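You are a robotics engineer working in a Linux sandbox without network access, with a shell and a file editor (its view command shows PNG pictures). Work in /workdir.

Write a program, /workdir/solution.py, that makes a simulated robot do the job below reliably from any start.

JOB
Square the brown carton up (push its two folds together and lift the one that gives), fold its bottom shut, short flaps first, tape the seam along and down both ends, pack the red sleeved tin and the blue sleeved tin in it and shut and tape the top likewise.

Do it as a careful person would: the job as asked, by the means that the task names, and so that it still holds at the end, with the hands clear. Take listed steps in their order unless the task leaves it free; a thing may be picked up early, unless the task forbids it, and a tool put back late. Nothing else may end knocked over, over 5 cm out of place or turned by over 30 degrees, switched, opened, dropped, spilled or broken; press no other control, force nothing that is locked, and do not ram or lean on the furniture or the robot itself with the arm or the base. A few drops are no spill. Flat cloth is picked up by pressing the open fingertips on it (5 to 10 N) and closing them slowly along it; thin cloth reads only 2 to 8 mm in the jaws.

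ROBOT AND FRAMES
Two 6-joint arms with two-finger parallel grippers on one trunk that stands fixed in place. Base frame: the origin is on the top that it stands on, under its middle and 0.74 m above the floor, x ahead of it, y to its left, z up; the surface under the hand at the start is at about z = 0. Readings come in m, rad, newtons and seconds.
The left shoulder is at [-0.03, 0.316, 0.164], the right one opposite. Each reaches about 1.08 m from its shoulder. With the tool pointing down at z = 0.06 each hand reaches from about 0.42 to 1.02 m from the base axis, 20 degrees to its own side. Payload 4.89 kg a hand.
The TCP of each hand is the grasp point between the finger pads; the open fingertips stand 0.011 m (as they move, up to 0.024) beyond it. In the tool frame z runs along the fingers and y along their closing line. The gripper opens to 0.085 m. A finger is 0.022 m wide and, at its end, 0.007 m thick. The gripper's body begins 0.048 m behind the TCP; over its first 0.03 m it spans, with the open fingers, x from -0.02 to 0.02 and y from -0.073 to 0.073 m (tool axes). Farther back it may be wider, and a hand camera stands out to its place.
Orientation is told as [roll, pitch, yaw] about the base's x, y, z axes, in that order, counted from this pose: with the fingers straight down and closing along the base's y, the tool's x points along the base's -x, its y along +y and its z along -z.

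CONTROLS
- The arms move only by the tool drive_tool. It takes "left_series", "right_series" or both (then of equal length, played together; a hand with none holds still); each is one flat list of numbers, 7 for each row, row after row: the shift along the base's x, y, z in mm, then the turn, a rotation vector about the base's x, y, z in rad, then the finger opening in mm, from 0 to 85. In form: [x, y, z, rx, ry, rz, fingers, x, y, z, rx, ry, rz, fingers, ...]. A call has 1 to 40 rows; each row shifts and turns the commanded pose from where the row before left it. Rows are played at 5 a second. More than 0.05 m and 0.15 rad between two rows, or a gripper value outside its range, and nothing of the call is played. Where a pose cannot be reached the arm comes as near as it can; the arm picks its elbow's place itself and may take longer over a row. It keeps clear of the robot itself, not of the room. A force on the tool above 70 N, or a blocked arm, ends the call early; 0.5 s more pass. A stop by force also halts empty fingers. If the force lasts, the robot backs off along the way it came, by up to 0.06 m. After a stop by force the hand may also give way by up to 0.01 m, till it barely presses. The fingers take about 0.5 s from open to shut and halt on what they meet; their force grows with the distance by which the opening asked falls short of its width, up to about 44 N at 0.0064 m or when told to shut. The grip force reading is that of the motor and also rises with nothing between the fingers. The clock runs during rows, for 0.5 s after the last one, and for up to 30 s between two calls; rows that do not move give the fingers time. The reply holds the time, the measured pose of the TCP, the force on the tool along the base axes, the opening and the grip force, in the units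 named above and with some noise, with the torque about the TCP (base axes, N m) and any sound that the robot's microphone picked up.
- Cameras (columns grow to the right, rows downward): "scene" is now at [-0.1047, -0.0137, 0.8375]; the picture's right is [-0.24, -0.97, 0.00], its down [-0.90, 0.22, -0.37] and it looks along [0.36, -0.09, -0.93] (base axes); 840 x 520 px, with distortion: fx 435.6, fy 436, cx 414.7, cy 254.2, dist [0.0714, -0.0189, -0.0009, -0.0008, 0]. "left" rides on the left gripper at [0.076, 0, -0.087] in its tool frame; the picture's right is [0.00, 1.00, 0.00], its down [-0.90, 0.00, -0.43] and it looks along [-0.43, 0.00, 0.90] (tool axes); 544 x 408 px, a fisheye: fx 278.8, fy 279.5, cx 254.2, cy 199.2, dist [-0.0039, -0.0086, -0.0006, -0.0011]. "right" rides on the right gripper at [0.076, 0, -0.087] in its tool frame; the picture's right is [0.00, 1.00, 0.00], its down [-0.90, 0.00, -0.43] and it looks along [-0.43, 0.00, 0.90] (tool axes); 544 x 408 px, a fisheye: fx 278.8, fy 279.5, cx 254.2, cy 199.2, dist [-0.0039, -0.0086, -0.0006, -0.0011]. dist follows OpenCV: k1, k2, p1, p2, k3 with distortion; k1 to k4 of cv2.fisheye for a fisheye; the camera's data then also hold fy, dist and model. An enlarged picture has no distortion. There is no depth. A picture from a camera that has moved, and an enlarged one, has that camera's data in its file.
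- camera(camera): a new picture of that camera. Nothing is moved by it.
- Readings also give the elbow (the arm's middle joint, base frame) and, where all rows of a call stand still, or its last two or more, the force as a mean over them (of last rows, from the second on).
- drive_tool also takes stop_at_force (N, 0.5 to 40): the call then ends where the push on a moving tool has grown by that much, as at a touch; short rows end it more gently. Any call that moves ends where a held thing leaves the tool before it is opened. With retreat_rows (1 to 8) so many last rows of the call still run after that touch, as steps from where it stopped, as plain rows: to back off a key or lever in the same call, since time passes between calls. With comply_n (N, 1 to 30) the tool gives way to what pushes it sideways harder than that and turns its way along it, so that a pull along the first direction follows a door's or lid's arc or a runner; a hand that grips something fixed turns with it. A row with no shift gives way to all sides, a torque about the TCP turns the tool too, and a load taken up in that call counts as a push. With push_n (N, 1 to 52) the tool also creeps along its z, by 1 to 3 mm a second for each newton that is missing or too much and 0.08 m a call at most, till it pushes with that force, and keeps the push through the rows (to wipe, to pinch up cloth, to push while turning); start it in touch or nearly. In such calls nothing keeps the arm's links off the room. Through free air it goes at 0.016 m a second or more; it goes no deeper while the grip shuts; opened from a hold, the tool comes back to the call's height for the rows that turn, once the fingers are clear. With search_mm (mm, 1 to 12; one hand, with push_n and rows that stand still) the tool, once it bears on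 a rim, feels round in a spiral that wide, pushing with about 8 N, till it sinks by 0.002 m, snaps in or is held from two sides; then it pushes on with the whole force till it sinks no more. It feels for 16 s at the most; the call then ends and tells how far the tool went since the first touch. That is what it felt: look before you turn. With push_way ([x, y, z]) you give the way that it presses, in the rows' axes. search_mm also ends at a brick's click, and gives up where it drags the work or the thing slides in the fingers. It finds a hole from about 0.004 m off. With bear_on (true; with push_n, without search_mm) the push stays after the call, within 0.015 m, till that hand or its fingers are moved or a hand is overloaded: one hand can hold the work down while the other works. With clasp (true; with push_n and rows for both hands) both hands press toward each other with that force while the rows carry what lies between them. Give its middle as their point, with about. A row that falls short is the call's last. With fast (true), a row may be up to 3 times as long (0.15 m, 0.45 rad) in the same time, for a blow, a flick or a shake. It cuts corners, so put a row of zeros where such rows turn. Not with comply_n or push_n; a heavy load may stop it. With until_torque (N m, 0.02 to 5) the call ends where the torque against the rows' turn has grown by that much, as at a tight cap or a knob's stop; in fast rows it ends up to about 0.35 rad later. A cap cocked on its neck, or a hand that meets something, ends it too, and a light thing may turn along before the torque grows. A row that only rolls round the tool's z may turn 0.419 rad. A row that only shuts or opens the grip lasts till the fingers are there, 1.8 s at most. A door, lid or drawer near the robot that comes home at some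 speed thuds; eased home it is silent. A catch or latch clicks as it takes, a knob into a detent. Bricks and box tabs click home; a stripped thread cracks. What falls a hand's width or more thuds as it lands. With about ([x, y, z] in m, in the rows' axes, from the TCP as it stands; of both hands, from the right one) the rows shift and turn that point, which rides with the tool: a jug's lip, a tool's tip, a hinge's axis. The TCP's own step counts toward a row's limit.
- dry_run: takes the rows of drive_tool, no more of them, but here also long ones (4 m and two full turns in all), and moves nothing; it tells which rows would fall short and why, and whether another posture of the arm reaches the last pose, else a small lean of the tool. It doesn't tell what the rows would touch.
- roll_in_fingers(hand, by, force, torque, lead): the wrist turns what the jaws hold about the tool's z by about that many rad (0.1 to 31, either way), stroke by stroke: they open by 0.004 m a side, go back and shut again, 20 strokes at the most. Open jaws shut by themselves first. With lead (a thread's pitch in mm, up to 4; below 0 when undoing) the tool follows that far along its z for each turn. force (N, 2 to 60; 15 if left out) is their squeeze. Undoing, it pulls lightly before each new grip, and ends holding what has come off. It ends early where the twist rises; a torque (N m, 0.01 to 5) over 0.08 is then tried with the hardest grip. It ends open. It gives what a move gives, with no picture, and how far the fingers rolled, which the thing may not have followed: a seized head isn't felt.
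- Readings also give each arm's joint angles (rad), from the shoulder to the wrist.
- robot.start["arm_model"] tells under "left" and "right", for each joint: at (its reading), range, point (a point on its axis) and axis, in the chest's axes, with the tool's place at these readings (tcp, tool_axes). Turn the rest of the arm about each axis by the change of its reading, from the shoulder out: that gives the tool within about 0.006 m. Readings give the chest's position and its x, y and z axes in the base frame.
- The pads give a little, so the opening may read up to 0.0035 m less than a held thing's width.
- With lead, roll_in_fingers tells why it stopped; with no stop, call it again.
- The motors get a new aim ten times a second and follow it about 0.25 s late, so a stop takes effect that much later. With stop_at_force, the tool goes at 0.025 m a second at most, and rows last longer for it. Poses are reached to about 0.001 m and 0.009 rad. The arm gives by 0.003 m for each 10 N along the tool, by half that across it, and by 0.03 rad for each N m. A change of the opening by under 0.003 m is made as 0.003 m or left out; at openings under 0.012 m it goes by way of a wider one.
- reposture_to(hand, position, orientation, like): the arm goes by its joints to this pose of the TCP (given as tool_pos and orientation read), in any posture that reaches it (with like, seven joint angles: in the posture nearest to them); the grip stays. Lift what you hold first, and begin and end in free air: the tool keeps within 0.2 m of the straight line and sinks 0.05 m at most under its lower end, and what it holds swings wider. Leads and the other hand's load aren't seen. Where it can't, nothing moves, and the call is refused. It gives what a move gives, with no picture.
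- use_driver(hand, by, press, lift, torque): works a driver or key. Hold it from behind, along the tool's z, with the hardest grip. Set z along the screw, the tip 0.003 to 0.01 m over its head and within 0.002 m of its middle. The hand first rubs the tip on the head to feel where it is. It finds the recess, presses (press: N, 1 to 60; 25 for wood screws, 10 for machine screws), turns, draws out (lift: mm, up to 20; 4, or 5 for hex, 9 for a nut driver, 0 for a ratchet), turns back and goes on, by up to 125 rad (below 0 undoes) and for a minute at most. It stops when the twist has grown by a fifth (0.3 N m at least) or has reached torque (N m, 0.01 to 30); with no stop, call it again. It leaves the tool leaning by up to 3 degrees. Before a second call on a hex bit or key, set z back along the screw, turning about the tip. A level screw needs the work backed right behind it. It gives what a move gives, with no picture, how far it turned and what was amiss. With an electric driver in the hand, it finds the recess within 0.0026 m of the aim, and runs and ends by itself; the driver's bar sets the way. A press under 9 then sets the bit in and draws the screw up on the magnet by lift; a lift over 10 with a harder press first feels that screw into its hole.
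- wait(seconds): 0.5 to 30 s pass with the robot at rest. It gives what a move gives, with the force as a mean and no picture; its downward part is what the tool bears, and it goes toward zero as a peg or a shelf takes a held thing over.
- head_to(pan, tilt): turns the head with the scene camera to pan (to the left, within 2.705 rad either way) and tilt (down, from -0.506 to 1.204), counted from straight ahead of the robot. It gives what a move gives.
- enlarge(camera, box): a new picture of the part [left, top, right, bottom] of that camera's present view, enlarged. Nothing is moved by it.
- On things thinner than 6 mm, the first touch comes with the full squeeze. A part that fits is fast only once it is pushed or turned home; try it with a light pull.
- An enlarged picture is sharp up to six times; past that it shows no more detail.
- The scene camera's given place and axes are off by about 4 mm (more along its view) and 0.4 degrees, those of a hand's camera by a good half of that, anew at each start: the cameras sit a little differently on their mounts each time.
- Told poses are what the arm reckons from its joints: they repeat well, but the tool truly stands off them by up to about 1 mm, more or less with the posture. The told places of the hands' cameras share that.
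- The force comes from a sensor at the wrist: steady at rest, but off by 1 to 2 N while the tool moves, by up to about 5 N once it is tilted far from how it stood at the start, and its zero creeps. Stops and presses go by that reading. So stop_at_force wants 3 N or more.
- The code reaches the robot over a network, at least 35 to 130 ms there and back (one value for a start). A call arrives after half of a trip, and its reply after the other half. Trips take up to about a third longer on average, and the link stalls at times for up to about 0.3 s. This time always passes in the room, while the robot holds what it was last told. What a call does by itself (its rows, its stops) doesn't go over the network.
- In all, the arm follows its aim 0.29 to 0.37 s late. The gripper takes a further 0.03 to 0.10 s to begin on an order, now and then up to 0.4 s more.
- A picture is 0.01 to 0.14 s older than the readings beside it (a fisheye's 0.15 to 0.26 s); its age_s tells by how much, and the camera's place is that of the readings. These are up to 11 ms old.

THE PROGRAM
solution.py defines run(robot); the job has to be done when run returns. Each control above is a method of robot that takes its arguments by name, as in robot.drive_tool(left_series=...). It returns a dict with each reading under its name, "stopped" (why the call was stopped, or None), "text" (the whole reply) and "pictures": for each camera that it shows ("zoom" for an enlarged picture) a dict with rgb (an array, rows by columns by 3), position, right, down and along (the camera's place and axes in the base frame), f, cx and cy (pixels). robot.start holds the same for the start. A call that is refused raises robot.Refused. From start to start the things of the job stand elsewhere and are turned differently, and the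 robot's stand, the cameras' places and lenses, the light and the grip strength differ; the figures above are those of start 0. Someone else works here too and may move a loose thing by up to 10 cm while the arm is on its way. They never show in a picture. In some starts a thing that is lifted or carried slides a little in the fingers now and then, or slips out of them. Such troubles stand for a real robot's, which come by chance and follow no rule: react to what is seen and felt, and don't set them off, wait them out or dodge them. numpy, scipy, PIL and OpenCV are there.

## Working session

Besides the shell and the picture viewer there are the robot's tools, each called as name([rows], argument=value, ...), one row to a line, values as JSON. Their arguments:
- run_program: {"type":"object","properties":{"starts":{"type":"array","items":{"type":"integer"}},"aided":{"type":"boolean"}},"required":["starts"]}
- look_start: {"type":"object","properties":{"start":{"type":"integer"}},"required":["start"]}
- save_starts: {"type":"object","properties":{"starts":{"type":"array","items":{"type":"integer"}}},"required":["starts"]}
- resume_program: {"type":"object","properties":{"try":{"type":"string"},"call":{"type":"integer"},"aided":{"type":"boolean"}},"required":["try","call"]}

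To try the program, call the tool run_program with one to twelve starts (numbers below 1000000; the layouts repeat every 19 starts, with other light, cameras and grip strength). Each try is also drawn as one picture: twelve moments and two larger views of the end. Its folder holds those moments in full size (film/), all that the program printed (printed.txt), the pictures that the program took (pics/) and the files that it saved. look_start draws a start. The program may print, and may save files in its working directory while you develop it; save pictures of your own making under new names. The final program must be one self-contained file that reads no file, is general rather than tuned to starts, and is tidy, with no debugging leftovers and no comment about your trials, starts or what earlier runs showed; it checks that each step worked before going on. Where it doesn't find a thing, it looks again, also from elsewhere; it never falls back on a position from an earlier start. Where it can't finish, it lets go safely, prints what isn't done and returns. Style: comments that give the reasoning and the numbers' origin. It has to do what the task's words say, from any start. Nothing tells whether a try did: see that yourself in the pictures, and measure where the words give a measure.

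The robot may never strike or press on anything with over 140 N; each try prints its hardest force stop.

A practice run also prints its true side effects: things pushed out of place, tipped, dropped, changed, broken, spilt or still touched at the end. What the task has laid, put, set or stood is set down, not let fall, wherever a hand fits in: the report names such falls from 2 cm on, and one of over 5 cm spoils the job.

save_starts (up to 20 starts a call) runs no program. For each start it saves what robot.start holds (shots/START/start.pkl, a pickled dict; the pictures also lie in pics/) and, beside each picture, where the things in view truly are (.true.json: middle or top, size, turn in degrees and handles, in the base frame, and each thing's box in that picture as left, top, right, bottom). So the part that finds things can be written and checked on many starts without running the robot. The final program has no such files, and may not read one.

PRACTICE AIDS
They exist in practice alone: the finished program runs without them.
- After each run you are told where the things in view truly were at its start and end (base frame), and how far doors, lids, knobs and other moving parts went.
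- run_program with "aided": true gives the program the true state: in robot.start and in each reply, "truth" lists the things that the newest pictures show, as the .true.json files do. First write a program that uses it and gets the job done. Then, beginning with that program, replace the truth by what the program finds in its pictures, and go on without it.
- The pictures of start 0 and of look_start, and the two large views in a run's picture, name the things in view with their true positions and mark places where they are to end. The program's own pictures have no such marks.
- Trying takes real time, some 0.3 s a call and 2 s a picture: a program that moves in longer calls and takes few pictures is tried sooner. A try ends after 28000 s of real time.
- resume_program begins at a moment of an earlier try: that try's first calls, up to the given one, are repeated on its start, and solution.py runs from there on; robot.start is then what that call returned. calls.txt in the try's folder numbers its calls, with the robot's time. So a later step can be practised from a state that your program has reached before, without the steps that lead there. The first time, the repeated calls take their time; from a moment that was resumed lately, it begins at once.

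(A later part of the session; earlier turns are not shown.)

```bash
cd /workdir; sed -n 1,340p src/e_job.py
```

```text
# ------------------------------------------------------------------------------------------ plans

def tin_grip(lean, camera):
    """The tool in a tin's frame: across it, the fingertips 18 mm down its sides, leant along it."""
    return pose(Z * (2 * TIN[2] + 0.002), leaning(X, lean, camera * X))


def gun_grip(lean, camera, at):
    """The tool in the gun's frame: across the handle, leant towards the nose."""
    return pose([at, HANDLE_LINE, 0.032], leaning(X, lean, camera * X))


# The gun's handle lies too near the right arm's base for an upright hand, so that hand leans over the
# roll, the farther back the more it leans. For taping the left hand comes from behind the handle.
FETCH_GRIPS = [gun_grip(lean, camera, at) for lean, at in ((30, -0.058), (15, -0.05), (40, -0.07), (50, -0.085))
               for camera in (1, -1)]
TAPING_GRIPS = [gun_grip(lean, 1, -0.06) for lean in (-25, -18, -33)]
UPRIGHT_TIN_GRIPS = [tin_grip(0, camera) for camera in (1, -1)]
TIN_GRIPS = [tin_grip(lean, camera) for lean in (0, 15, -15, 30, -30) for camera in (1, -1)]
JAWS = {"gun": 0.05, **{name: OPEN for name in TINS}}   # the opening with which the hand comes
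APPROACH = 0.08   # a grip is lined up from this far back, where the hand's camera sees the thing whole

LEG = 0.07        # how far the roller goes down each end wall; the blade cuts 28 mm above it
START_TILT, END_TILT, CUT_TILT = 5, 50, 34


def reaching(place, grip):
    """The tool lined up before a grip, at it, and lifted."""
    return [drawn_back(place @ grip, APPROACH), place @ grip, raised(place @ grip, 0.05)]


def gun_pose(along, height, tilt):
    """In the box's ground frame, the gun with its roller's middle there, its handle tilted ahead of upright."""
    nose, roll_side = -Z * cos(tilt) - X * sin(tilt), Z * sin(tilt) - X * cos(tilt)
    return placed(ROLLER, np.array([along, 0, height]), np.column_stack([nose, roll_side, np.cross(nose, roll_side)]))


def taping_outline(box, grip):
    """The tool's main poses in taping: five while a hand holds ahead of it, then five with that hand behind."""
    top = box.top()
    wall, over = OUTER[0] + ROLLER_RADIUS, top + ROLLER_RADIUS
    return [box.ground() @ gun_pose(*where) @ grip for where in (
        (-wall - 0.03, top - LEG, START_TILT), (-wall, top - LEG, START_TILT), (-wall, top - 0.03, START_TILT),
        (-wall, over, START_TILT), (-0.07, over, START_TILT + 5), (0.06, over, 40), (wall, over, END_TILT),
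        (wall, top - LEG, END_TILT), (wall, top - LEG, CUT_TILT), (wall + 0.03, top - LEG, CUT_TILT))]


def fold_edge(flat, lean, side, along, height):
    """A half open hand beside a fold, touching it with the fingertips' inner edges only.

    Flat finger faces would pinch both layers of card and lock the fold.
    """
    rotation = leaning(side * X, lean, side * X)
    return flat @ touching(np.array([along, 0, height]), rotation, 0.05, -side * X)


def fixed_fold_hand(flat, gap, height=0.004, lean=10):
    return fold_edge(flat, lean, -1, FIXED_FOLD - gap, height)


def giving_fold_hand(flat, angle, gap, lift):
    """The hand at the fold that gives, when the narrow wall under it stands at this angle."""
    return fold_edge(flat, 15, 1, INNER[0] + 2 * INNER[1] * cos(angle) + gap, CARD + 2 * INNER[1] * sin(angle) + lift)


def lying_box(flat):
    return Box(flat @ pose(0 * Z, turn(X, -90)))


def flap_hand(ground, hinge, outward, rotation, angle, radius=0.055):
    """Shut fingertips on the outside of a flap that is folded in by this angle."""
    push = -outward * cos(angle) - Z * sin(angle)
    point = hinge + (Z * cos(angle) - outward * sin(angle)) * radius - push * CARD
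    return ground @ touching(point, rotation, SHUT, push)


def least_room(*moves):
    return min(move.room for move in moves)


class Planner:
    """Chooses places on the table and the hands' moves. Nothing here moves the robot."""

    def __init__(self, cell):
        self.cell = cell
        self.left, self.right = cell.arms

    @contextmanager
    def supposing(self, without=(), **blocks):
        """For a while, reckon with these blocks too, and without those named."""
        kept = self.cell.blocks
        self.cell.blocks = {name: part for name, part in {**kept, **blocks}.items() if name not in without}
        try:
            yield
        finally:
            self.cell.blocks = kept

    def floor_room(self, frames, balls, skip=()):
        """For each pose, the least room of these balls, laid out from it, on the table."""
        centres = apply(np.reshape(frames, (-1, 4, 4)), balls[:, :3])
        return self.cell.room_at(np.concatenate([centres, balls[:, 3:] + 0 * centres[..., :1]], -1), skip).min(-1)

    @staticmethod
    def best(candidates, room_of, what):
        """The first candidate with room enough, else the roomiest of the first thirty."""
        rooms = []
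        for candidate in candidates[:30]:
            try:
                rooms.append(room_of(candidate))
            except Trouble:
                rooms.append(0)
            if rooms[-1] > 0.012:
                break
        if max(rooms, default=0) <= 0:
            raise Trouble(f"no room {what}")
        return candidates[np.argmax(rooms)]

    def carrying(self, arms, name, place, grips, spots):
        """The move that takes a loose thing to one of the spots, earlier ones by preference."""
        def moves():
            return [Move(reaching(place, grip) + reaching(spot, grip), spot) for spot in spots for grip in grips]

        arm = max(arms, key=lambda arm: self.cell.merit(self.cell.rate(arm, moves(), JAWS[name], work=name)).max(initial=-1))
        return self.cell.choose(arm, moves(), JAWS[name], work=name)

    def tin_spots(self, name, place, reserved):
        """Free spots for a tin where the left hand can take it upright; none if it lies on one now."""
        outline = footprint(-TIN[0], TIN[0], TIN[1])

        def is_clear(frames):
            points = apply(frames, outline[:, :3])
            return np.min([block_distance(points, *block).min(-1) for block in reserved], 0) > 0.015

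        def is_handy(frames):
            moves = [Move(reaching(frame, grip)) for frame in frames for grip in UPRIGHT_TIN_GRIPS]
            return self.cell.rate(self.left, moves, OPEN, work=name).reshape(-1, 2).max(1) > 0.008

        if is_clear(place[None])[0] and is_handy([place])[0]:
            return []
        spots = np.array([on_table(*spot) for spot in product(sweep(0, 0.56, 0.01), sweep(-0.2, 0.35, 0.01), (0, 45, 90, 135))])
        spots = spots[is_clear(spots)]
        room = self.floor_room(spots, np.vstack([outline, footprint(-0.01, 0.01, OPEN / 2)]), [name])
        order = np.argsort(-np.minimum(room, 0.025) + 0.02 * norm(spots[:, :3, 3] - place[:3, 3]))
        spots = spots[order[room[order] > 0.01][:400]]
        spots = spots[is_handy(spots)]
        if not len(spots):
            raise Trouble(f"no free spot for the {name}")
        return [spot @ on_table(0, 0, yaw) for spot in spots[:20] for yaw in (0, 180)]

    def gun_spot(self, box, grip, home):
        """The right hand's move that lays the gun where the left hand can take it by its taping grip."""
        spots = np.array([on_table(*spot) for spot in product(sweep(0.18, 0.42, 0.02), sweep(-0.58, -0.2, 0.02), range(105, 300, 15))])
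        with self.supposing(box=box.roofed()):
            spots = spots[self.floor_room(spots, GUN_BALLS, ["gun"]) > 0.012]
            # The box is still to be turned over, so the gun had best lie well away from it.
            gaps = block_distance(apply(spots, GUN_BALLS[:, :3]), box.ground(), OUTER).min(-1) - 0.035
            spots, gaps = spots[gaps > 0.03], gaps[gaps > 0.03]
            room = self.cell.rate(self.left, [Move(reaching(spot, grip)) for spot in spots], JAWS["gun"], work="gun")
            order = np.argsort(-np.minimum(room, PLENTY) - 0.05 * np.minimum(gaps, 0.1))
            order = order[room[order] > 0][:40]
            move = self.carrying([self.right], "gun", home, FETCH_GRIPS, spots[order])
        move.room = min(move.room, room[norm((spots - move.way).reshape(-1, 16)).argmin()])
        return move

    def taping_site(self, gun):
        """Where the box is to stand, with the left hand's grip on the gun and the gun's spot.

        The seam has to lie about diagonal, so that the left arm has the gun at its own side.
        """
        sites = [on_table(*site) for site in product(sweep(0.24, 0.32, 0.02), sweep(-0.2, 0.01, 0.015), (45, 35, 55))]
        sites.sort(key=lambda site: norm((table_place(site) - [0.28, 0, 45]) * [1, 0.7, 0.003]))
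        with self.supposing(without=["carton", *TINS]):
            free = self.floor_room(sites, footprint(-0.125, 0.125, OUTER[1])) > 0.02

            def room_of(candidate):
                site, grip = candidate
                upside_down, upright = Box(site @ pose(0 * Z, turn(X, 180))), Box(site, (-1,))
                return least_room(*self.taping(upside_down, grip), *self.taping(upright, grip), self.gun_spot(upside_down, grip, gun))

            site, grip = self.best(list(product(np.array(sites)[free], TAPING_GRIPS)), room_of, "to tape the box")
            return site, grip, self.gun_spot(Box(site @ pose(0 * Z, turn(X, 180))), grip, gun).way

    def squaring(self, flat, slide):
        """The outlines of both hands' moves in squaring, the carton sliding lengthwise between them."""
        slid = flat @ pose(X * slide)
        fixed = Move([fixed_fold_hand(flat, 0.012, 0.06), fixed_fold_hand(flat, 0.012),
                      fixed_fold_hand(slid, 0.003, 0.0095, 25), fixed_fold_hand(slid, 0.03, 0.05, 25)])
        giving = Move([giving_fold_hand(flat, 2, 0.012, 0.05), giving_fold_hand(flat, 2, 0.012, 0),
                       *[giving_fold_hand(slid, angle, 0, 0) for angle in (65, 90, 135)]])
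        return fixed, giving

    def squaring_site(self, flat, taping_site):
        """Where the flat carton is to lie, and how far it is to slide as it opens."""
        sites = [on_table(*site) for site in product(sweep(0.18, 0.33, 0.015), sweep(-0.2, 0.14, 0.02), (-90, -80, -70, -60, -100))]
        with self.supposing(without=["carton", *TINS]):
            free = self.floor_room(sites, footprint(FIXED_FOLD - 0.02, GIVING_FOLD + 0.02, FLAT_HALF_WIDTH), ["mounts"]) > 0.015
            candidates = list(product([flat, *np.array(sites)[free]], (0, 0.04, -0.04, 0.08, -0.08)))
            pairs = [self.squaring(*candidate) for candidate in candidates]
            room = np.min([self.cell.rate(arm, [pair[k] for pair in pairs], 0.05) for k, arm in enumerate(self.cell.arms)], 0)
            ends = np.array([site @ pose(X * slide) for site, slide in candidates])
            room = np.minimum(room, self.floor_room(ends, footprint(FIXED_FOLD - 0.04, INNER[0], FLAT_HALF_WIDTH), ["mounts"]))
            # Best of all it stays where it is, and ends near the taping site.
            cost = [0.3 * norm(end[:3, 3] - taping_site[:3, 3]) + 0.1 * abs(slide) + 0.04 * (site is not flat)
                    + 0.1 * norm(site[:3, 3] - flat[:3, 3]) for end, (site, slide) in zip(ends, candidates)]
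            order = np.argsort(cost - 4 * np.minimum(room, 0.015))
            order = order[room[order] > 0]
            return candidates[self.best(order, lambda k: min(room[k], least_room(*self.standing_up(lying_box(ends[k]), taping_site))),
                                        "to square the carton")]

    def dragging(self, flat, site):
        """One hand's move that slides the flat carton under two fingertips."""
        outline, start, goal = footprint(FIXED_FOLD, GIVING_FOLD, FLAT_HALF_WIDTH), table_place(flat), table_place(site)
        goal[2] = start[2] + wrapped(goal[2] - start[2])
        corners = find_path(lambda places: self.floor_room([on_table(*place) for place in places], outline, ["carton", "mounts"]),
                            start, goal, np.array([0.05, 0.05, 15]), 0.01)
        way = [on_table(*place) for a, b in zip(corners, corners[1:]) for place in np.linspace(a, b, 5)]

        def moves():
            holds = [touching(np.array([at, 0, 0.011]), leaning(X, lean, camera * X), OPEN, -Z)
                     for at in (0.04, 0, 0.09) for lean in (0, -15, 15, -30, 30) for camera in (1, -1)]
            return [Move([raised(flat @ hold, 0.06), *[place @ hold for place in way], raised(site @ hold, 0.06)]) for hold in holds]

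        arm = max(self.cell.arms, key=lambda arm: self.cell.merit(self.cell.rate(arm, moves(), OPEN, work="carton")).max())
        return self.cell.choose(arm, moves(), OPEN, work="carton")

    def rolling(self, box, axis, senses, end_at):
        """Both hands' moves that roll the clasped box a quarter turn about its own x or y axis.

        One hand's two fingertips turn it, the other's shut tips are the pivot. `senses` are the
        directions that will do; its middle ends over the point `end_at`.
        """
        middle, half, about = box.frame[:3, 3], OUTER @ axis, box.frame[:3, :3] @ axis
        leftward = about * np.sign(about[1])

        def carried(sense):
            """The box's poses: lifted 12 mm, turned with its lowest corner at that height, set down."""
            frames = [pose(middle + (end_at - middle) * (X + Y) * share, turn(about, 90 * sense * share) @ box.frame[:3, :3])
                      for share in sweep(0, 1, 1 / 12)]
            frames = [raised(frame, 0.012 - box.lowest(frame)) for frame in frames]
            return [box.frame] + frames + [raised(frames[-1], -0.012)]

        def clasping(frames, outward, cone, swing, opening):
            rotation = axes(-outward * cos(cone) - turn(leftward, swing) @ Z * sin(cone), outward)
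            tool = touching(middle + outward * (half - 0.002), rotation, opening, -outward)   # 2 mm each make 5 N
            steps = np.array(frames) @ inverse(box.frame)
            poses = [step @ tool if opening else pose(apply(step, middle) - middle) @ tool for step in steps]
            clear, away = pose(outward * 0.02), pose(outward * 0.04 + Z * 0.02)
            return Move([away @ poses[0], clear @ poses[0], *poses, clear @ poses[-1], away @ poses[-1]], (frames[-1], sense))

        pairs = []
        for turner, sense in product(self.cell.arms, senses):
            frames, choices = carried(sense), []
            for arm, outward in ((self.left, leftward), (self.right, -leftward)):
                if arm is turner:   # it swings through a quarter turn, so it starts 45 degrees back
                    opening, swings = 0.06, np.array([0, 15, -15, 30, -30]) - 45 * sense * np.sign(about[1])
                else:
                    opening, swings = SHUT, (0, 25, -25, 50, -50)
                choices += [[clasping(frames, outward, cone, swing, opening) for cone in (56, 48, 64) for swing in swings], opening]
            with self.supposing(box=box.solid()), suppress(Trouble):
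                pairs.append(self.cell.choose_pair(*choices, "box"))
        if not pairs:
            raise Trouble("the arms have no room to roll the box")
        return pairs[self.cell.merit(np.array([least_room(*pair) for pair in pairs])).argmax()]

    def standing_up(self, box, site):
        return self.rolling(box, X, (-1,), (box.frame[:3, 3] + site[:3, 3]) / 2)

    def steering(self, box, site):
        """The left hand's move that slides the standing box to a site, holding it by an upright long flap."""
        ground, rim, moves = box.ground(), box.top() - CARD + FLAP, []
        for side, lean, camera in product((1, -1), (0, 15, -15, 30, -30), (1, -1)):
            grip = pose([0, side * (INNER[1] + CARD / 2), rim - 0.012], leaning(X, lean, camera * X))
            way = [blend(ground, site, share) @ grip for share in sweep(0, 1, 0.25)]
            moves.append(Move([drawn_back(way[0], 0.06), *way, drawn_back(way[-1], 0.06)]))
        return self.cell.choose(self.left, moves, 0.04, work="box")

    def short_folding(self, box):
        """Both hands' moves that fold a short flap each, so that their pushes cancel."""
        ground, top = box.ground(), box.top()

        def moves(outward):
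            hinge, found = outward * INNER[0] + Z * (top - 2 * CARD), []
            for lean, aside, camera in product((20, 10, 30), (0, 10, -10), (1, -1)):
                rotation = turn(X, aside) @ leaning(outward, lean, camera * outward)
                poses = [flap_hand(ground, hinge, outward, rotation, angle) for angle in (-20, *sweep(0, 120, 10), 90, 50)]
                found.append(Move([raised(poses[0], 0.05), *poses, raised(poses[-1], 0.06)]))
            return found

        with self.supposing(box=box.body(*[([0, side * INNER[1], top], [INNER[0], CARD, FLAP]) for side in (1, -1)])):
            return self.cell.choose_pair(moves(X), SHUT, moves(-X), SHUT, "box")

    def long_folding(self, box):
        """The moves that fold the first long flap, hold the short ones down meanwhile, and fold the second."""
        ground, top = box.ground(), box.top()

        def moves(outward, radius):
            hinge, found = outward * INNER[1] + Z * (top - CARD), []
            for lean, aside, camera in product((35, 25, 45), (0, 20, -20), (outward, -outward, X, -X)):
                rotation = turn(Y, aside) @ leaning(outward, lean, camera)
                poses = [flap_hand(ground, hinge, outward, rotation, angle, radius) for angle in (-25, *sweep(0, 90, 10), 60, 30)]
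                found.append(Move([pose(ground[:3, :3] @ outward * 0.03 + Z * 0.03) @ poses[0], *poses, raised(poses[-1], 0.06)]))
            return found

        holds = [ground @ touching(np.array([0, -0.035, top - CARD]), leaning(-Y, lean, camera * Y), OPEN, -Z)
                 for lean, camera in product((5, 10, 0), (-1, 1))]
        with self.supposing(box=box.body(([0, -INNER[1], top], [INNER[0], CARD, FLAP]))):
            first, hold = self.cell.choose_pair(moves(Y, 0.05), SHUT, [Move([raised(hold, 0.11), hold]) for hold in holds], OPEN, "box")
        with self.supposing(box=box.body()):
            return first, hold, self.cell.choose(self.right, moves(-Y, 0.055), SHUT, work="box", beside=first.balls[-4:])

    def taping(self, box, grip):
        """The outline of the left hand's move with the gun, and the right hand's holds ahead of it and behind it."""
        def holds(places, yaws):
            """The open hand across the seam, a fingertip on each long flap."""
            tools = [box.ground() @ touching(np.array([at, 0, box.top()]), turn(Z, yaw) @ leaning(X, lean, camera * X), 0.065, -Z)
                     for at, yaw, lean, camera in product(places, yaws, (40, 25, 55, 10), (1, -1))]
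            return [Move([raised(tool, 0.07), tool]) for tool in tools]

        with self.supposing(without=["gun"], box=box.body()):
            taper = self.cell.choose(self.left, [Move(taping_outline(box, grip))], HANDLE_WIDTH, load_of("gun", grip), "box")
        with self.supposing(without=["gun"], box=box.body()):
            ahead = self.cell.choose(self.right, holds((0.05, 0.07, 0.03), (-20, -35, 0, -50)), 0.065, work="box", beside=taper.balls[:5])
            behind = self.cell.choose(self.right, holds((-0.075, -0.06), (180, 165, 195, 150, 210)), 0.065, work="box", beside=taper.balls[5:])
        return taper, ahead, behind

    def packing(self, box, side):
        """The left hand's move that lays a tin lengthwise in one half of the box.

        The knuckles are nearly as wide as the box, so the hand goes in upright along its middle and
        then swings about them. It keeps 2 cm off the middle, to leave room for its camera.
        """
        ground, floor, rim = box.ground(), 2 * CARD, box.top() - CARD + FLAP
        swing, knuckles, moves = 15, 0.095, []
        for camera in (1, -1):
            upright = ground @ pose(-0.02 * camera * X + Z * floor) @ tin_grip(0, camera)
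            about = ground @ pose(Z * (upright[2, 3] + knuckles))
            swung = raised(about @ pose(0 * Z, turn(X, side * swing)) @ inverse(about) @ upright, 0.004)
            moves.append(Move([raised(upright, rim + 0.02), raised(upright, 0.05), raised(swung, 0.046), swung]))
        with self.supposing(box=box.walls()):
            return self.cell.choose(self.left, moves, 2 * TIN[1], work="box")
```

```bash
cd /workdir; sed -n 340,700p src/e_job.py
```

```text
            return self.cell.choose(self.left, moves, 2 * TIN[1], work="box")


# -------------------------------------------------------------------------------------------- job

TRIES = 3


class Job:
    """The steps of the job, and where the things are believed to be."""

    def __init__(self, robot):
        self.cell = Cell(robot)
        self.eyes, self.plan = Eyes(self.cell), Planner(self.cell)
        self.left, self.right = self.cell.arms
        self.places = {}   # of the loose things on the table
        self.box = self.taping_site = self.taping_grip = self.gun_spot = self.gun_home = self.squaring_site = None

    # ---- loose things

    def set_place(self, name, place):
        self.places[name] = place
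        self.cell.blocks[name] = blocks_of(name, place)

    def forget(self, name):
        del self.places[name], self.cell.blocks[name]

    def set_box(self, box):
        self.box = box
        self.cell.blocks["box"] = box.solid()

    def survey(self):
        self.eyes.rise()
        for name, place in self.eyes.survey().items():
            self.set_place(name, place)

    def pick(self, arm, name, grips, spot=None):
        """Take up a loose thing by the best of the grips with which it can also be set down on `spot`."""
        cell = self.cell
        width, opening = HANDLE_WIDTH if name == "gun" else 2 * TIN[1], JAWS[name]
        for _ in range(2 * TRIES):
            place = self.places[name]
            moves = [Move(reaching(place, grip) + ([] if spot is None else reaching(spot, grip)), grip) for grip in grips]
            move = cell.choose(arm, moves, opening, work=name)
            cell.begin(move)
            seen = self.eyes.loose_thing(name, place, arm)
            self.set_place(name, seen)
            if (apart(seen, place) > np.array([0.025, 0.25])).any():
                continue   # it has been moved: line up anew
            above, tool, lifted = reaching(seen, move.way)
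            cell.drive({arm: [above, drawn_back(tool, 0.05)]})
            cell.drive({arm: [tool]}, 0.006, guard=12)
            cell.grip(arm, SHUT)
            if abs(arm.width - width) < 0.007:
                self.forget(name)
                arm.load = load_of(name, move.way)
                cell.drive({arm: [lifted]}, 0.015)
                return move.way, seen
            cell.grip(arm, opening)
            cell.drive({arm: [above]})
        raise Trouble(f"could not grip the {name}")

    def put(self, arm, name, grip, place):
        """Set a held thing down on the table and let go."""
        cell, (above, tool, lifted) = self.cell, reaching(place, grip)
        cell.travel(arm, lifted)
        cell.drive({arm: [raised(tool, 0.02)]}, 0.02)
        cell.drive({arm: [tool]}, 0.004, guard=25)
        cell.grip(arm, 0.05 if name == "gun" else arm.width + 0.016)
        arm.load = NO_LOAD
        self.set_place(name, place)
        cell.drive({arm: [above]}, 0.025)

    def carry(self, arms, name, grips, spots):
        """Take a loose thing to one of the spots; return where it was."""
        move = self.plan.carrying(arms, name, self.places[name], grips, spots)
        grip, place = self.pick(move.arm, name, grips, move.way)
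        self.put(move.arm, name, grip, move.way)
        return place

    # ---- making room

    def choose_sites(self):
        self.taping_site, self.taping_grip, self.gun_spot = self.plan.taping_site(self.places["gun"])
        self.squaring_site = self.plan.squaring_site(self.places["carton"], self.taping_site)

    def park_tins(self):
        """Move each tin that is in the carton's way, or that the left hand cannot take upright."""
        flat, (site, slide) = self.places["carton"], self.squaring_site
        reserved = [*blocks_of("carton", site), *blocks_of("carton", blend(flat, site, 0.5)), *blocks_of("gun", self.gun_spot),
                    (site @ pose(X * (min(slide, 0) + FIXED_FOLD)), np.array([0.04, FLAT_HALF_WIDTH, 0.01])),
                    (self.taping_site, np.array([0.135, 0.1, 0.01]))]
        for name in sorted(TINS, key=lambda name: -self.places[name][0, 3]):
            spots = self.plan.tin_spots(name, self.places[name], reserved)
            if spots:
                self.carry(self.cell.arms, name, TIN_GRIPS, spots)

    def drag_carton(self):
        """Slide the flat carton to the squaring site."""
        cell, site = self.cell, self.squaring_site[0]
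        for _ in range(TRIES + 1):
            if (apart(self.places["carton"], site) < np.array([0.008, 0.05])).all():
                return
            move = self.plan.dragging(self.places["carton"], site)
            arm, poses = move.arm, move.poses
            cell.begin(move)
            unloaded = arm.force
            cell.drive({arm: [raised(poses[1], 0.002)]}, 0.015)
            cell.press(arm, -Z, 10, 0.0003, unloaded)
            sunk = arm.aim[2, 3] - poses[1][2, 3]
            cell.drive({arm: [raised(tool, sunk) for tool in poses[1:-1]]}, 0.012, 0.05)
            cell.drive({arm: poses[-1:]}, 0.02)
            self.set_place("carton", site)
            self.set_place("carton", self.eyes.flat_carton(site))
        raise Trouble("could not slide the carton to a free place")

    # ---- squaring and turning

    def square(self):
        """Push the folds together, lift the one that gives, and fold it past square so that it stays."""
        cell, left, right, flat, slide = self.cell, self.left, self.right, self.places["carton"], self.squaring_site[1]
        slid = flat @ pose(X * slide)

        def arc(frame, first, last, gap, lift):
            return [giving_fold_hand(frame, angle, gap, lift) for angle in sweep(first, last, 5)]

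        fixed, giving = self.plan.squaring(flat, slide)
        with self.plan.supposing(without=["carton"]):
            pair = cell.choose_pair([fixed], 0.05, [giving], 0.05, "carton")
        cell.begin(*pair)
        cell.drive({left: [fixed_fold_hand(flat, 0.012)], right: arc(flat, 2, 2, 0.012, 0.002)}, 0.008, guard=15)
        cell.drive({left: [fixed_fold_hand(flat, -0.003)], right: arc(flat, 2, 2, -0.003, 0.002)}, 0.002)   # about 12 N
        cell.drive({right: arc(flat, 2, 10, -0.003, 0.002)}, 0.003)
        cell.drive({right: arc(flat, 15, 60, -0.002, 0.001)}, 0.01)
        cell.drive({left: [fixed_fold_hand(slid, -0.002)], right: arc(slid, 60, 60, -0.002, 0.001)}, 0.008)
        # The left fingers lean out of the rising wall's way; then the right ones, which now sit in the
        # notch of their fold, hold the box down alone.
        cell.drive({left: [fixed_fold_hand(slid, 0.003, 0.0095, 25)], right: arc(slid, 65, 90, 0, -0.001)}, 0.012)
        cell.drive({right: arc(slid, 90, 90, 0, -0.005)}, 0.002)
        cell.drive({left: [fixed_fold_hand(slid, 0.015, 0.012, 25), fixed.poses[-1]]}, 0.015)
        self.forget("carton")
        self.set_box(lying_box(slid))
        cell.fold_back(left)
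        # The creases spring back by about 45 degrees, less the longer they are held.
        cell.drive({right: [giving_fold_hand(slid, angle, 0, -0.004 * (135 - angle) / 45) for angle in sweep(95, 135, 5)]}, 0.01)
        cell.wait(5)
        cell.drive({right: arc(slid, 130, 80, 0, 0.001) + arc(slid, 80, 80, 0.02, 0.04)}, 0.012)
        self.look_at_box()

    def look_at_box(self):
        self.cell.fold_back(*self.cell.arms)
        self.set_box(self.eyes.box(self.box))

    def roll(self, pair):
        """Clasp the box, roll it a quarter turn and set it down; return the sense of the roll."""
        cell, (frame, sense) = self.cell, pair[0].way
        cell.begin(*pair)
        for first, last, step in ((1, 2, 0.02), (2, 3, 0.003), (3, -3, 0.015), (-3, -2, 0.003), (-2, -1, 0.005), (-1, None, 0.02)):
            cell.play(pair, first, last, step)
        self.set_box(Box(frame, self.box.shut))
        self.look_at_box()
        return sense

    def stand_bottom_up(self):
        self.roll(self.plan.standing_up(self.box, self.taping_site))

    def turn_over(self):
        sense = self.roll(self.plan.rolling(self.box, Y, (1, -1), self.taping_site[:3, 3]))
        self.roll(self.plan.rolling(self.box, Y, (sense,), self.taping_site[:3, 3]))

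    def steer(self):
        """Slide the standing box to the taping site."""
        cell, site = self.cell, self.taping_site
        for _ in range(TRIES):
            if (apart(self.box.ground(), site) < np.array([0.012, 0.07])).all():
                return
            move = self.plan.steering(self.box, site)
            cell.begin(move)
            cell.play([move], 1, 2, 0.008, guard=6)
            cell.grip(self.left, 0.012)
            cell.grip(self.left, SHUT)
            cell.play([move], 2, -1, 0.01, 0.06)
            cell.grip(self.left, 0.03)
            cell.play([move], -1, None, 0.02)
            self.set_box(Box(site @ inverse(self.box.ground()) @ self.box.frame, self.box.shut))
            self.look_at_box()
        raise Trouble("could not slide the box to the taping site")

    # ---- flaps

    def fold_short_flaps(self):
        """Fold the short flaps well past flat; they spring back to about 70 degrees."""
        cell, pair = self.cell, self.plan.short_folding(self.box)
        cell.begin(*pair)
        cell.play(pair, 1, 2, 0.008, guard=6)
        cell.play(pair, 2, -3, 0.006)
        cell.wait(2)
        cell.play(pair, -3, None, 0.015)

    def fold_long_flaps(self):
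        """Fold the long flaps over the short ones; they spring back to about 50 degrees.

        A long flap would jam on the edge of a short one that stands up, so the right hand holds both
        short flaps down until the first long one covers them. The left then holds that one shut.
        """
        cell, left, right = self.cell, self.left, self.right
        first, hold, second = self.plan.long_folding(self.box)
        cell.begin(first, hold)
        unloaded = left.force
        cell.drive({right: [raised(hold.poses[1], 0.04)]}, 0.02)
        cell.drive({right: [raised(hold.poses[1], -0.003)]}, 0.005, guard=15)
        cell.play([first], 1, 2, 0.02)
        cell.play([first], 2, -3, 0.005, guard=15)
        cell.press(left, -Z, 8, 0.0003, unloaded)
        cell.play([hold], 0, 1, 0.02)
        left.engaged = True
        cell.begin(second)
        left.engaged = False
        cell.play([second], 1, 2, 0.02)
        cell.play([second], 2, -3, 0.005, guard=15)
        cell.wait(2)
        cell.play([first, second], -3, None, 0.015)
        cell.blocks["box"] = self.box.roofed()

    # ---- tape

    def fetch_gun(self):
        """The right hand lays the gun where the left one can take it."""
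        self.gun_home = self.carry([self.right], "gun", FETCH_GRIPS, [self.gun_spot])

    def return_gun(self):
        self.carry([self.right], "gun", FETCH_GRIPS, [self.gun_home])

    def tape(self):
        """One strip up the near end wall, along the seam and down the far end wall, cut there."""
        cell, left, right, top, grip = self.cell, self.left, self.right, self.box.top(), self.taping_grip
        ground, (_, ahead, behind) = self.box.ground(), self.plan.taping(self.box, grip)
        wall, over = OUTER[0] + ROLLER_RADIUS, top + ROLLER_RADIUS
        self.pick(left, "gun", [grip])

        def tool(along, height, tilt, push=0 * Z):
            """The tool pose for the roller there, advanced by as much as arm and grip give under `push`."""
            gun = ground @ gun_pose(along, height, tilt)
            lever, push = apply(gun, ROLLER) - apply(gun, grip[:3, 3]), ground[:3, :3] @ push
            return pose(0.00022 * push + 0.04 * np.cross(np.cross(lever, push), lever)) @ gun @ grip

        def roller():
            return apply(inverse(ground) @ left.tool @ inverse(grip), ROLLER)

        def hold_down(move):
            left.engaged = True
            cell.begin(move)
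            left.engaged = False
            unloaded = right.force
            cell.drive({right: [raised(move.poses[1], 0.002)]}, 0.008)
            cell.press(right, -Z, 16, 0.0003, unloaded)

        along = ground[:3, 0]
        cell.travel(left, tool(-wall - 0.03, top - LEG, START_TILT))
        hold_down(ahead)
        unloaded = left.force
        cell.drive({left: [tool(-wall, top - LEG, START_TILT)]}, 0.006)
        cell.press(left, along, 4.5, 0.0014, unloaded)
        ground = ground @ pose(X * (roller()[0] + wall))   # where the wall was felt
        cell.drive({left: [tool(-wall, top - 0.006, START_TILT, 4.5 * X)]}, 0.005)
        cell.drive({left: [tool(-wall + 0.009, over + 0.003, START_TILT), tool(-0.095, over + 0.003, START_TILT)]}, 0.003)
        cell.press(left, -Z, 8, 0.0003, unloaded)
        grip = pose(X * (roller()[2] - over)) @ grip   # the hand sits that much nearer the nose than it meant to
        cell.drive({left: [tool(-0.07, over, START_TILT + 5, -8 * Z)]}, 0.005)
        cell.play([ahead], 0, 1, 0.02)
        cell.fold_back(right)
        cell.drive({left: [tool(at, over, tilt, -8 * Z) for at, tilt in zip(sweep(-0.05, 0.06, 0.02), np.linspace(15, 40, 7))]}, 0.007)
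        cell.blocks["box"] = self.box.body()
        hold_down(behind)
        # Pushed down on the edge, the roller would wedge there and shove the box, so it goes round it free.
        cell.drive({left: [tool(0.098, over, END_TILT, -6 * Z), tool(wall - 0.007, over - 0.003, END_TILT),
                           tool(wall + 0.001, over - 0.009, END_TILT), tool(wall + 0.002, top - 0.014, END_TILT)]}, 0.004)
        cell.press(left, -along, 4.5, 0.001, unloaded)
        wall = roller()[0]
        cell.drive({left: [tool(wall, top - LEG, END_TILT, -4.5 * X)]}, 0.005)
        for tilt in sweep(44, CUT_TILT, 2):   # standing the gun up brings its blade to the tape
            cell.heard = ""
            cell.drive({left: [tool(wall, top - LEG, tilt, -4.5 * X)]}, 0.005, 0.03)
            if "snap" in cell.heard:
                break
        cell.drive({left: [tool(wall + 0.03, top - LEG, tilt)]}, 0.008)
        cell.play([behind], 0, 1, 0.02)
        self.set_box(Box(self.box.frame, self.box.shut + (round(self.box.frame[2, 2]),)))
        self.put(left, "gun", grip, self.gun_spot)
        self.look_at_box()

    # ---- packing

    def pack(self, name, side):
        """Lay a tin lengthwise in one half of the box."""
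        cell, left, move = self.cell, self.left, self.plan.packing(self.box, side)
        above, inside, aside, down = move.poses
        self.pick(left, name, UPRIGHT_TIN_GRIPS)
        cell.travel(left, above)
        cell.drive({left: [inside, aside]}, 0.008, 0.05, guard=8)
        cell.drive({left: [down]}, 0.005, guard=12)
        cell.grip(left, left.width + 0.008)
        left.load = NO_LOAD
        cell.drive({left: [aside, inside, above]}, 0.015, 0.08)
        self.look_at_box()

    # ---- the whole

    def steps(self):
        return [("find the things", self.survey), ("plan", self.choose_sites), ("clear a place", self.park_tins),
                ("slide the carton there", self.drag_carton), ("square the carton", self.square),
                ("stand it bottom up", self.stand_bottom_up), ("steer", self.steer), ("fetch the gun", self.fetch_gun),
                ("short flaps", self.fold_short_flaps), ("long flaps", self.fold_long_flaps), ("tape the bottom", self.tape),
                ("turn the box over", self.turn_over), ("steer", self.steer), ("pack the red tin", lambda: self.pack("red tin", 1)),
                ("pack the blue tin", lambda: self.pack("blue tin", -1)), ("steer", self.steer),
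                ("short flaps", self.fold_short_flaps), ("long flaps", self.fold_long_flaps), ("tape the top", self.tape),
                ("put the gun back", self.return_gun)]


def run(robot):
    job = Job(robot)
    for what, step in job.steps():
        print("step:", what)
        step()
```

```bash
cd /workdir; cat dev/build.py; echo -----; cat dev/see.py; echo -----; cat dev/stub.py; echo -----; cat dev/kmock.py; echo -----; cat /tmp/p3.py; echo ----; cat dev/lay.py; cat dev/mont.py; cat dev/kall.sh
```

```text
# build.py stub [body.py] : solution.py from src with the truth stub (and an own run() from body.py)
import sys,pickle,glob
sys.path.insert(0,'/workdir/dev')
R=lambda f: open('/workdir/'+f).read()
src=R('src/a_geo.py')+R('src/b_arm.py')+R('src/c_things.py')
if sys.argv[1]=='stub':
    import lay,numpy as np
    L={}
    for k in range(19):
        d=pickle.load(open(f'/workdir/shots/{k}/start.pkl','rb')); dy,dx,th,B=lay.layout(k)
        L[k]=(list(map(float,[*d['left_tool_pos'],*d['right_tool_pos']])),dy,dx,{n:(np.round(f,4).tolist(),np.round(h,4).tolist()) for n,(f,h) in B.items()})
    src+=R('src/e_job.py')+'\n'+R('dev/stub.py').replace('@@LAYOUTS@@',repr(L))
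    src+=open(sys.argv[2]).read()
open('/workdir/solution.py','w').write(src); compile(src,'solution.py','exec')
-----
# helpers for perception tests
import sys,glob,json,time,re,pickle
sys.path.insert(0,'/workdir/dev')
import numpy as np, cv2, xlib, lay
src=''.join(open('/workdir/src/'+f).read() for f in('a_geo.py','b_arm.py','c_things.py','d_see.py','e_job.py'))
S=type(sys)('S'); open('/tmp/SRC.py','w').write(src); exec(compile(src,'/tmp/SRC.py','exec'),S.__dict__)
np.set_printoptions(precision=3,suppress=True,linewidth=200)
def truth(r):
    T={}
    for l in open(r+'/truth.jsonl'):
        for t in json.loads(l)['truth']: T[t['name']]=t
    return T
def hiding(ql=None,qr=None):
    b=[S.Arm(h).body(np.array(q) if q is not None else S.FOLDED_BACK,0.085,S.NO_LOAD)[0] for h,q in(('left',ql),('right',qr))]
    return S.robot_balls(b)
def overlay(pic,rgb,outline,frame,col=(0,255,0)):
    for look,(pts,out) in outline.groups:
        for u in pic.project(S.apply(frame,pts.reshape(-1,3))): cv2.circle(rgb,(int(round(u[0]*4)),int(round(u[1]*4))),3,col,-1,cv2.LINE_AA,2)
-----
# ---- dev stub: perception from the truth
import time as _time
np.set_printoptions(precision=4,suppress=True,linewidth=200)
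LAYOUTS=@@LAYOUTS@@
def _rep(cell,tag):
    r=cell.last; o='%s t=%.0f'%(tag,r['time'])
    for a in cell.arms:
        if a.side in cell.moved: o+=' |%s p%s F%s M%s w%.1f'%(a.side[0],np.round(a.tool[:3,3]*1000).astype(int).tolist(),a.force.tolist(),a.torque.tolist(),a.width*1000)
    if r.get('heard'): o+=' H:'+str(r['heard'])[:60]
    if r['stopped']: o+=' STOP '+str(r['stopped'])[:90]
    if 'out of reach' in r['text']: o+=' REACH '+[l for l in r['text'].split('\n') if 'out of reach' in l][0][-110:]
    print(o.replace(', ',','))
class Spy:
    def __init__(s,robot): s.robot=robot; s.start=robot.start; s.Refused=robot.Refused; s.n=0; s.truth={}; s.cell=None; s.see(robot.start)
    def see(s,r):
        if r.get('truth'):
            for t in r['truth']: s.truth[t['name']]=t
    def __getattr__(s,name):
        def f(**kw):
            r=getattr(s.robot,name)(**kw); s.n+=1; s.see(r)
            if s.cell and name in('drive_tool','wait'):
                import traceback
                fr=[x for x in traceback.extract_stack() if x.name not in('f','drive','play','run','<lambda>')][-2:]
                s.cell.last=r; s.cell.moved=[k[:-7] for k in kw if k.endswith('series')] or ['left','right']
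                for a in s.cell.arms: a.read(r)
                _rep(s.cell,'%d %s'%(s.n,'/'.join('%s:%d'%(x.name,x.lineno) for x in fr)))
            return r
        return f
class Eyes:
    def __init__(s,cell):
        s.cell=cell; s.robot=cell.robot; s.robot.cell=cell
        p=np.array(cell.robot.start['right_tool_pos']); s.k=globals().get('LAYOUT',None)
        if s.k is None: s.k=min(LAYOUTS,key=lambda k: norm(np.array(LAYOUTS[k][0])-np.r_[cell.robot.start['left_tool_pos'],p]))
        print('layout',s.k); _,dy,dx,B=LAYOUTS[s.k]; s.dy=dy
        B={n:(np.array(f),np.array(h)) for n,(f,h) in B.items()}
        P=np.stack(list(np.meshgrid(*[MAP_LOW[i]+MAP_STEP*np.arange(MAP_SHAPE[i]) for i in(0,1)],indexing='ij'))+[np.zeros(MAP_SHAPE)+0.003],-1)
        cell.clutter=np.maximum(np.min([block_distance(P,*b) for b in B.values()]+[P[...,1]-(dy-0.8),P[...,0]+0.12-dx],0),0)
        cell.blocks.update({n:[B[n]] for n in('leaf','leaf2','wall')})
    def look(s,camera='scene'):
        s.robot.truth={}; r=s.robot.camera(camera=camera); s.log(); return r['pictures'][camera]
    def log(s):
        import json
        with open('truth.jsonl','a') as f: f.write(json.dumps({'call':s.robot.n,'truth':list(s.robot.truth.values()),'q':[a.joints.tolist() for a in s.cell.arms]})+'\n')
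    def zoom(s,p,half):
        P=s.scene; q=(p-P['position'])@np.column_stack([P['right'],P['down'],P['along']]); u=P['f']*q[:2]/q[2]+[P['cx'],P['cy']]; k=P['f']*half/q[2]
        s.robot.enlarge(camera='scene',box=[int(v) for v in np.clip([u[0]-k*1.2,u[1]-k,u[0]+k*1.2,u[1]+k],0,[840,520,840,520])]); s.log()
    def rise(s):
        c=s.cell; c.drive({a:[raised(a.aim,max(0,0.42-a.aim[2,3]))] for a in c.arms}); c.fold_back(*c.arms)
    def place(s,name):
        n,d={'carton':('brown carton',0),'gun':('red tape gun',0),'red tin':('red sleeved tin',90),'blue tin':('blue sleeved tin',90)}[name]
        t=s.robot.truth.get(n); return None if t is None else on_table(*t['centre'][:2],t['yaw']+d)
    def survey(s):
        out={}
        for pan in(-0.7,0.0):
            s.robot.head_to(pan=pan,tilt=1.2); s.scene=s.look()
            for n in('carton','gun',*TINS):
                if s.place(n) is not None: out[n]=s.place(n)
        print({n:table_place(p) for n,p in out.items()}); return out
    def loose_thing(s,name,place,arm):
        s.look(arm.side); p=s.place(name)
        if p is None: print('NOT SEEN',name); return place
        if name!='gun' and p[:3,0]@place[:3,0]<0: p=p@on_table(0,0,180)
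        print(' seen',name,table_place(p),'thought',table_place(place)); return p
    def flat_carton(s,place):
        s.cell.fold_back(*s.cell.arms); s.scene=s.look(); s.zoom(apply(place,[0.075,0,0]),0.24); p=s.place('carton')
        print(' seen carton',table_place(p),'thought',table_place(place)); return p
    def box(s,box):
        s.scene=s.look(); T=dict(s.robot.truth); s.zoom(box.frame[:3,3],0.2); T.update(s.robot.truth)
        print(' flaps',' '.join('%s=%.0f'%(''.join(w[0] for w in k.split()[2:4]),t['now']) for k,t in sorted(T.items()) if 'now' in t and 'carton' in k))
        print(' ',[(k,[t.get(x) for x in('centre','top','yaw','tilt') if x in t]) for k,t in T.items() if k in('brown carton','brown carton inside') or 'sleeved' in k])
        f=box.frame; x,y,yaw=table_place(f) if abs(f[2,0])<0.5 else (0,0,0); t=T.get('brown carton'); i=T.get('brown carton inside')
        if t is not None:
            c=np.array(t['centre']); front=apply(f,[0,0.077,0]); ax=0 if abs(f[2,0])<0.5 else 1
            have=np.degrees(np.arctan2(f[1,ax],f[0,ax])); d=wrapped(t['yaw']-have,90)
            R=turn(Z,d)@f[:3,:3]; f=pose(c-R@[0,0.077,0],R); print('  box',f[:3,3],'thought',box.frame[:3,3],'turned %.1f'%d)
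            if norm(f[:2,3]-box.frame[:2,3])>0.06: raise Trouble('box far off')
        elif i is not None and abs(f[2,2])>0.9:
            d=wrapped(i['yaw']-yaw,90); f=pose([*i['top'][:2],0],turn(Z,d)@f[:3,:3]); print('  box(i)',f[:3,3],'thought',box.frame[:3,3],'turned %.1f'%d)
        else: print('  BOX NOT SEEN')
        return Box(f,box.shut)
-----
# kinematic mock of the whole job on true layouts: kmock.py K [K..]
import sys,time,pickle,io,contextlib,traceback
sys.path.insert(0,'/workdir/dev')
import lay, xlib
src=''.join(open('/workdir/src/'+f).read() for f in('a_geo.py','b_arm.py','c_things.py','e_job.py'))
S=type(sys)('S'); exec(compile(src,'SRC','exec'),S.__dict__); import numpy as np
open('/tmp/SRC.py','w').write(src)
def true_map(k):
    dy,dx,th,B=lay.layout(k)
    P=np.stack(list(np.meshgrid(*[S.MAP_LOW[i]+S.MAP_STEP*np.arange(S.MAP_SHAPE[i]) for i in(0,1)],indexing='ij'))+[np.zeros(S.MAP_SHAPE)+0.003],-1)
    d=np.min([xlib.sdf(P,*b) for n,b in B.items()]+[P[...,1]-(dy-0.8),P[...,0]+0.12-dx],0)
    return np.maximum(d,0),{n:[B[n]] for n in('leaf','leaf2','wall')},th
class Rob:
    def __init__(s,k):
        s.d=pickle.load(open(f'/workdir/shots/{k}/start.pkl','rb')); s.t=0; s.n=0; s.low=[]
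        s.q={h:xlib.qof(s.d,h) for h in('left','right')}; s.M={h:xlib.fk(h,s.q[h]) for h in s.q}; s.w={h:0.085 for h in s.q}; s.start=s.reply(); s.held={}
    def reply(s):
        r=dict(s.d,text='',stopped=None,heard='snap')
        for h in s.q: r[h+'_tool_pos']=list(s.M[h][:3,3]); r[h+'_orientation']=xlib.rpy(s.M[h]); r[h+'_joint angles']=xlib.q7(s.q[h]); r[h+'_grip_width']=s.w[h]
        return r
    def drive_tool(s,left_series=None,right_series=None,**kw):
        ser={h:np.reshape(v,(-1,7)) for h,v in(('left',left_series),('right',right_series)) if v is not None}; s.n+=1; s.t+=0.6; worst=(9,)
        for i in range(len(list(ser.values())[0])):
            s.t+=max(0.2,max(np.linalg.norm(v[i,:3]) for v in ser.values())/25*('stop_at_force' in kw))
            for h,v in ser.items():
                assert np.linalg.norm(v[i,:3])<=50 and np.linalg.norm(v[i,3:6])<=0.15 and 0<=v[i,6]<=85,v[i]
                s.M[h]=xlib.T(s.M[h][:3,3]+v[i,:3]/1000,xlib.Rot.from_rotvec(v[i,3:6]).as_matrix()@s.M[h][:3,:3]); s.w[h]=max(v[i,6]/1000,s.held.get(h,0))
                if v[i,6]>0: s.held.pop(h,0)
                q=xlib.ik(h,s.M[h]); c=xlib.clear(h,q,s.q['left' if h=='right' else 'right'],s.w[h])
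                if np.abs(q-s.q[h]).max()>0.7: c=(-0.4,'jump%d'%np.abs(q-s.q[h]).argmax())
                s.q[h]=q; worst=min(worst,c+(h,))
        if worst[0]<0: s.low.append((s.step,[f.name for f in traceback.extract_stack() if f.filename=='SRC'][-3:-1],worst))
        return s.reply()
    def wait(s,seconds): s.t+=seconds; return s.reply()
def go(k):
    rob=Rob(k); clutter,tall,th=true_map(k)
    class Eyes:
        def __init__(s,cell): s.cell=cell
        def rise(s):
            c=s.cell; c.blocks.update(tall); c.clutter=clutter
            c.drive({a:[S.raised(a.aim,0.42-a.aim[2,3])] for a in c.arms}); c.fold_back(*c.arms)
        def survey(s):
            f=lambda n,d=0: S.on_table(*th[n][:2],th[n][2]+d)
            return {'carton':f('brown carton'),'gun':f('red tape gun'),'red tin':f('red sleeved tin',90),'blue tin':f('blue sleeved tin',90)}
        def loose_thing(s,name,place,arm): rob.held[arm.side]=0.022 if name=='gun' else 0.057; rob.keep=True; return place
        def flat_carton(s,p): return p
        def box(s,b): return b
    S.Eyes=Eyes; S.Cell.press=lambda *a: None
    if not hasattr(S.Cell,'grip0'): S.Cell.grip0=S.Cell.grip
    def grip(c,arm,op):
        if op==0 and traceback.extract_stack()[-2].name=='pick': rob.held[arm.side]=0.022 if arm.opening<0.06 else 0.057
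        S.Cell.grip0(c,arm,op)
    S.Cell.grip=grip
    job=S.Job(rob); t0=time.time(); out=''
    try:
        for what,step in job.steps():
            rob.step=what; step()
            if what=='plan': out+=' W%s S%s'%(np.round(S.table_place(job.taping_site),2).tolist(),np.round(S.table_place(job.squaring_site[0]),2).tolist()+[job.squaring_site[1]])
            if what=='clear a place': out+=' tins%s'%[np.round(S.table_place(job.places[n]),2).tolist() for n in S.TINS]
            if what=='plan': out+=' gun%s b%.0f'%(np.round(S.table_place(job.gun_spot),2).tolist(),np.degrees(np.arcsin(job.taping_grip[0,2])))
        res='OK'
    except Exception as e:
        res='FAIL %s: %r %s'%(what,e,[(f.name,f.lineno) for f in traceback.extract_tb(e.__traceback__) if f.filename=='SRC'])
    import draw,cv2; im=draw.draw(S,job,[(f,h,c) for f,h,c in((getattr(job,'taping_site',None),[0.104,0.079,0],(0,160,0)),) if f is not None]); cv2.putText(im,str(k),(5,25),0,0.8,(0,0,0),2); cv2.imwrite('/tmp/km%d.png'%k,im); go.job=job
    print(k,res,'sim %.0f s %d calls cpu %.0f'%(rob.t,rob.n,time.time()-t0),out.replace(', ',','),rob.low[:4] or '',flush=True)
if __name__=='__main__':
    for k in sys.argv[1:]: go(int(k))
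-----
import sys; sys.path.insert(0,'/workdir/dev')
from see import *
ims=[]
for r in sorted(glob.glob('/workdir/runs/035*')):
    k=int(r.split('start')[-1])%19; th=lay.layout(k)[2]
    D=xlib.loadpic(r+'/pics/006_scene.png'); t0=time.time(); pic=S.Picture(D,hiding()); rgb=D['rgb'].copy(); out=''; places={}
    for n,tn,d in(('gun','red tape gun',0),('red tin','red sleeved tin',90),('blue tin','blue sleeved tin',90),('carton','brown carton',0)):
        f,sc=S.find(pic,n)
        if f is None: out+=' %s none'%n; continue
        places[n]=f; e=S.table_place(f)-np.array(th[tn])-[0,0,d]; e[2]=S.wrapped(e[2],180 if d else 360); out+=' | %s %.2f (%.0f %.0f %.1f)'%(n,sc,e[0]*1000,e[1]*1000,e[2]); overlay(pic,rgb,S.OUTLINES[n],f)
    for f,sc in S.find_leaflets(pic): out+=' | leaf %.2f %s'%(sc,S.table_place(f)); overlay(pic,rgb,S.leaflet_outline(),f,(255,0,0))
    cl=S.clutter_map(pic,places); print(k,'%.1fs'%(time.time()-t0),out)
    rgb[pic.image[...,3]<0.5]//=2
    top=(np.exp(pic.sample(S.MAP_POINTS,0)[0])).clip(0,255).astype(np.uint8); top[cl==0]=top[cl==0]//2+np.array([0,0,120],np.uint8); top=cv2.resize(top[::-1,::-1],None,fx=520/190,fy=520/190)
    ims.append(cv2.resize(np.hstack([rgb,top])[...,::-1],None,fx=0.8,fy=0.8,interpolation=cv2.INTER_AREA))
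cv2.imwrite('/workdir/v/a.png',np.vstack([ims[i] for i in(0,2,6)]))
----
# true layouts for offline checks
import json,glob,sys
sys.path.insert(0,'/workdir/dev'); from xlib import *
DY={0:.05,1:.3,2:-.4,3:.15,4:0,5:0,6:-.05,7:0,8:0,9:.2,10:.3,11:0,12:.1,13:.05,14:.05,15:.1,16:.15,17:.1,18:.1}
def box(x0,x1,y0,y1,h): return T([(x0+x1)/2,(y0+y1)/2,0]),np.array([(x1-x0)/2,(y1-y0)/2,h])
def leaf(x,y,yaw):
    R=rot(Z,rad(yaw+90)); f=np.array([x,y,0])-R@[0.0965,0,0]; R2=R@rot(Y,rad(27))
    return T(f+R2@[0.02,0,0.1485],R2),np.array([0.02,0.21,0.1485])
def layout(k):
    dy=DY[k]; dx=-0.05 if k in(0,6,13,14) else 0; th={}
    for f in glob.glob(f'/workdir/shots/{k}/pics/*.true.json'):
        for t in json.load(open(f))['things']:
            if 'centre' in t and 'yaw' in t and not(t['name']=='leaflet' and t['centre'][1]>dy): th[t['name']]=(*t['centre'][:2],t['yaw'])
    extra={1:{'red tape gun':(0.229,-0.25,-18)},2:{'brown carton':(0.16,-0.64,-44),'leaflet':(0.59,-0.70,-90)},6:{'brown carton':(0.1,-0.24,-7)},
      8:{'red tape gun':(0.25,-0.62,10)},9:{'red tape gun':(0.33,-0.43,15)},10:{'red tape gun':(0.27,-0.33,0)},12:{'red tape gun':(0.25,-0.5,0)},15:{'red tape gun':(0.25,-0.52,0)},16:{'red tape gun':(0.25,-0.47,0)}}
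    for n,v in extra.get(k,{}).items(): th.setdefault(n,v)
    B={'leaf':leaf(*th['leaflet']),'leaf2':leaf(0.6+dx,dy+0.45,-90),'wall':(T([0.82+dx,0,0.5]),np.array([0.1,2,1])),'nuts':box(0.17+dx,0.35+dx,dy+0.075,dy+0.23,0.047),
       'handles':box(0.37+dx,0.475+dx,dy+0.092,dy+0.2,0.02),'blocks':box(0.22+dx,0.49+dx,dy+0.25,dy+0.9,0.06),'pies':box(0.565+dx,0.67+dx,dy-0.045,dy+0.18,0.045),'pie':box(0.57+dx,0.67+dx,dy-0.75,dy-0.65,0.045)}
    return dy,dx,th,B
import sys,glob,cv2,numpy as np
# mont.py RUN cols width [numbers...]  -> v/a.png
run=sorted(glob.glob('/workdir/runs/%s*'%sys.argv[1]))[-1] if sys.argv[1]!='last' else sorted(glob.glob('/workdir/runs/*'))[-1]
cols=int(sys.argv[2]);W=int(sys.argv[3])
fs=[f for f in sorted(glob.glob(run+'/pics/*.png')) if not f.split('/')[-1].startswith('000')]
sel=sys.argv[4:]
if sel:
    if sel[0].isalpha(): fs=[f for f in fs if sel[0] in f.split('/')[-1]]; sel=sel[1:]
    if sel and ':' in sel[0]: fs=eval('fs[%s]'%sel[0])
    elif sel: fs=[f for f in fs if int(f.split('/')[-1].split('_')[0]) in map(int,sel)]
ims=[]
for f in fs:
    im=cv2.imread(f); im=cv2.resize(im,(W,int(im.shape[0]*W/im.shape[1])),interpolation=cv2.INTER_AREA)
    cv2.putText(im,f.split('/')[-1][:-4],(4,16),0,0.5,(0,255,255),1); ims.append(im)
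rows=[]
for i in range(0,len(ims),cols):
    r=ims[i:i+cols];H=max(x.shape[0] for x in r)
    r=[cv2.copyMakeBorder(x,0,H-x.shape[0],0,0,0) for x in r]+[np.zeros((H,W,3),np.uint8)]*(cols-len(r))
    rows.append(np.hstack(r))
cv2.imwrite('/workdir/v/a.png',np.vstack(rows)); print(run,len(ims))
#!/bin/bash
cd /workdir; L=${@:-0 1 3 4 5 6 7 8 9 10 11 12 13 14 15 16 17 18}
echo $L | tr ' ' '\n' | OMP_NUM_THREADS=1 xargs -P2 -n1 python dev/kmock.py 2>&1 | sort -n | sed 's/np.float64//g' | cut -c1-${W:-400}
```

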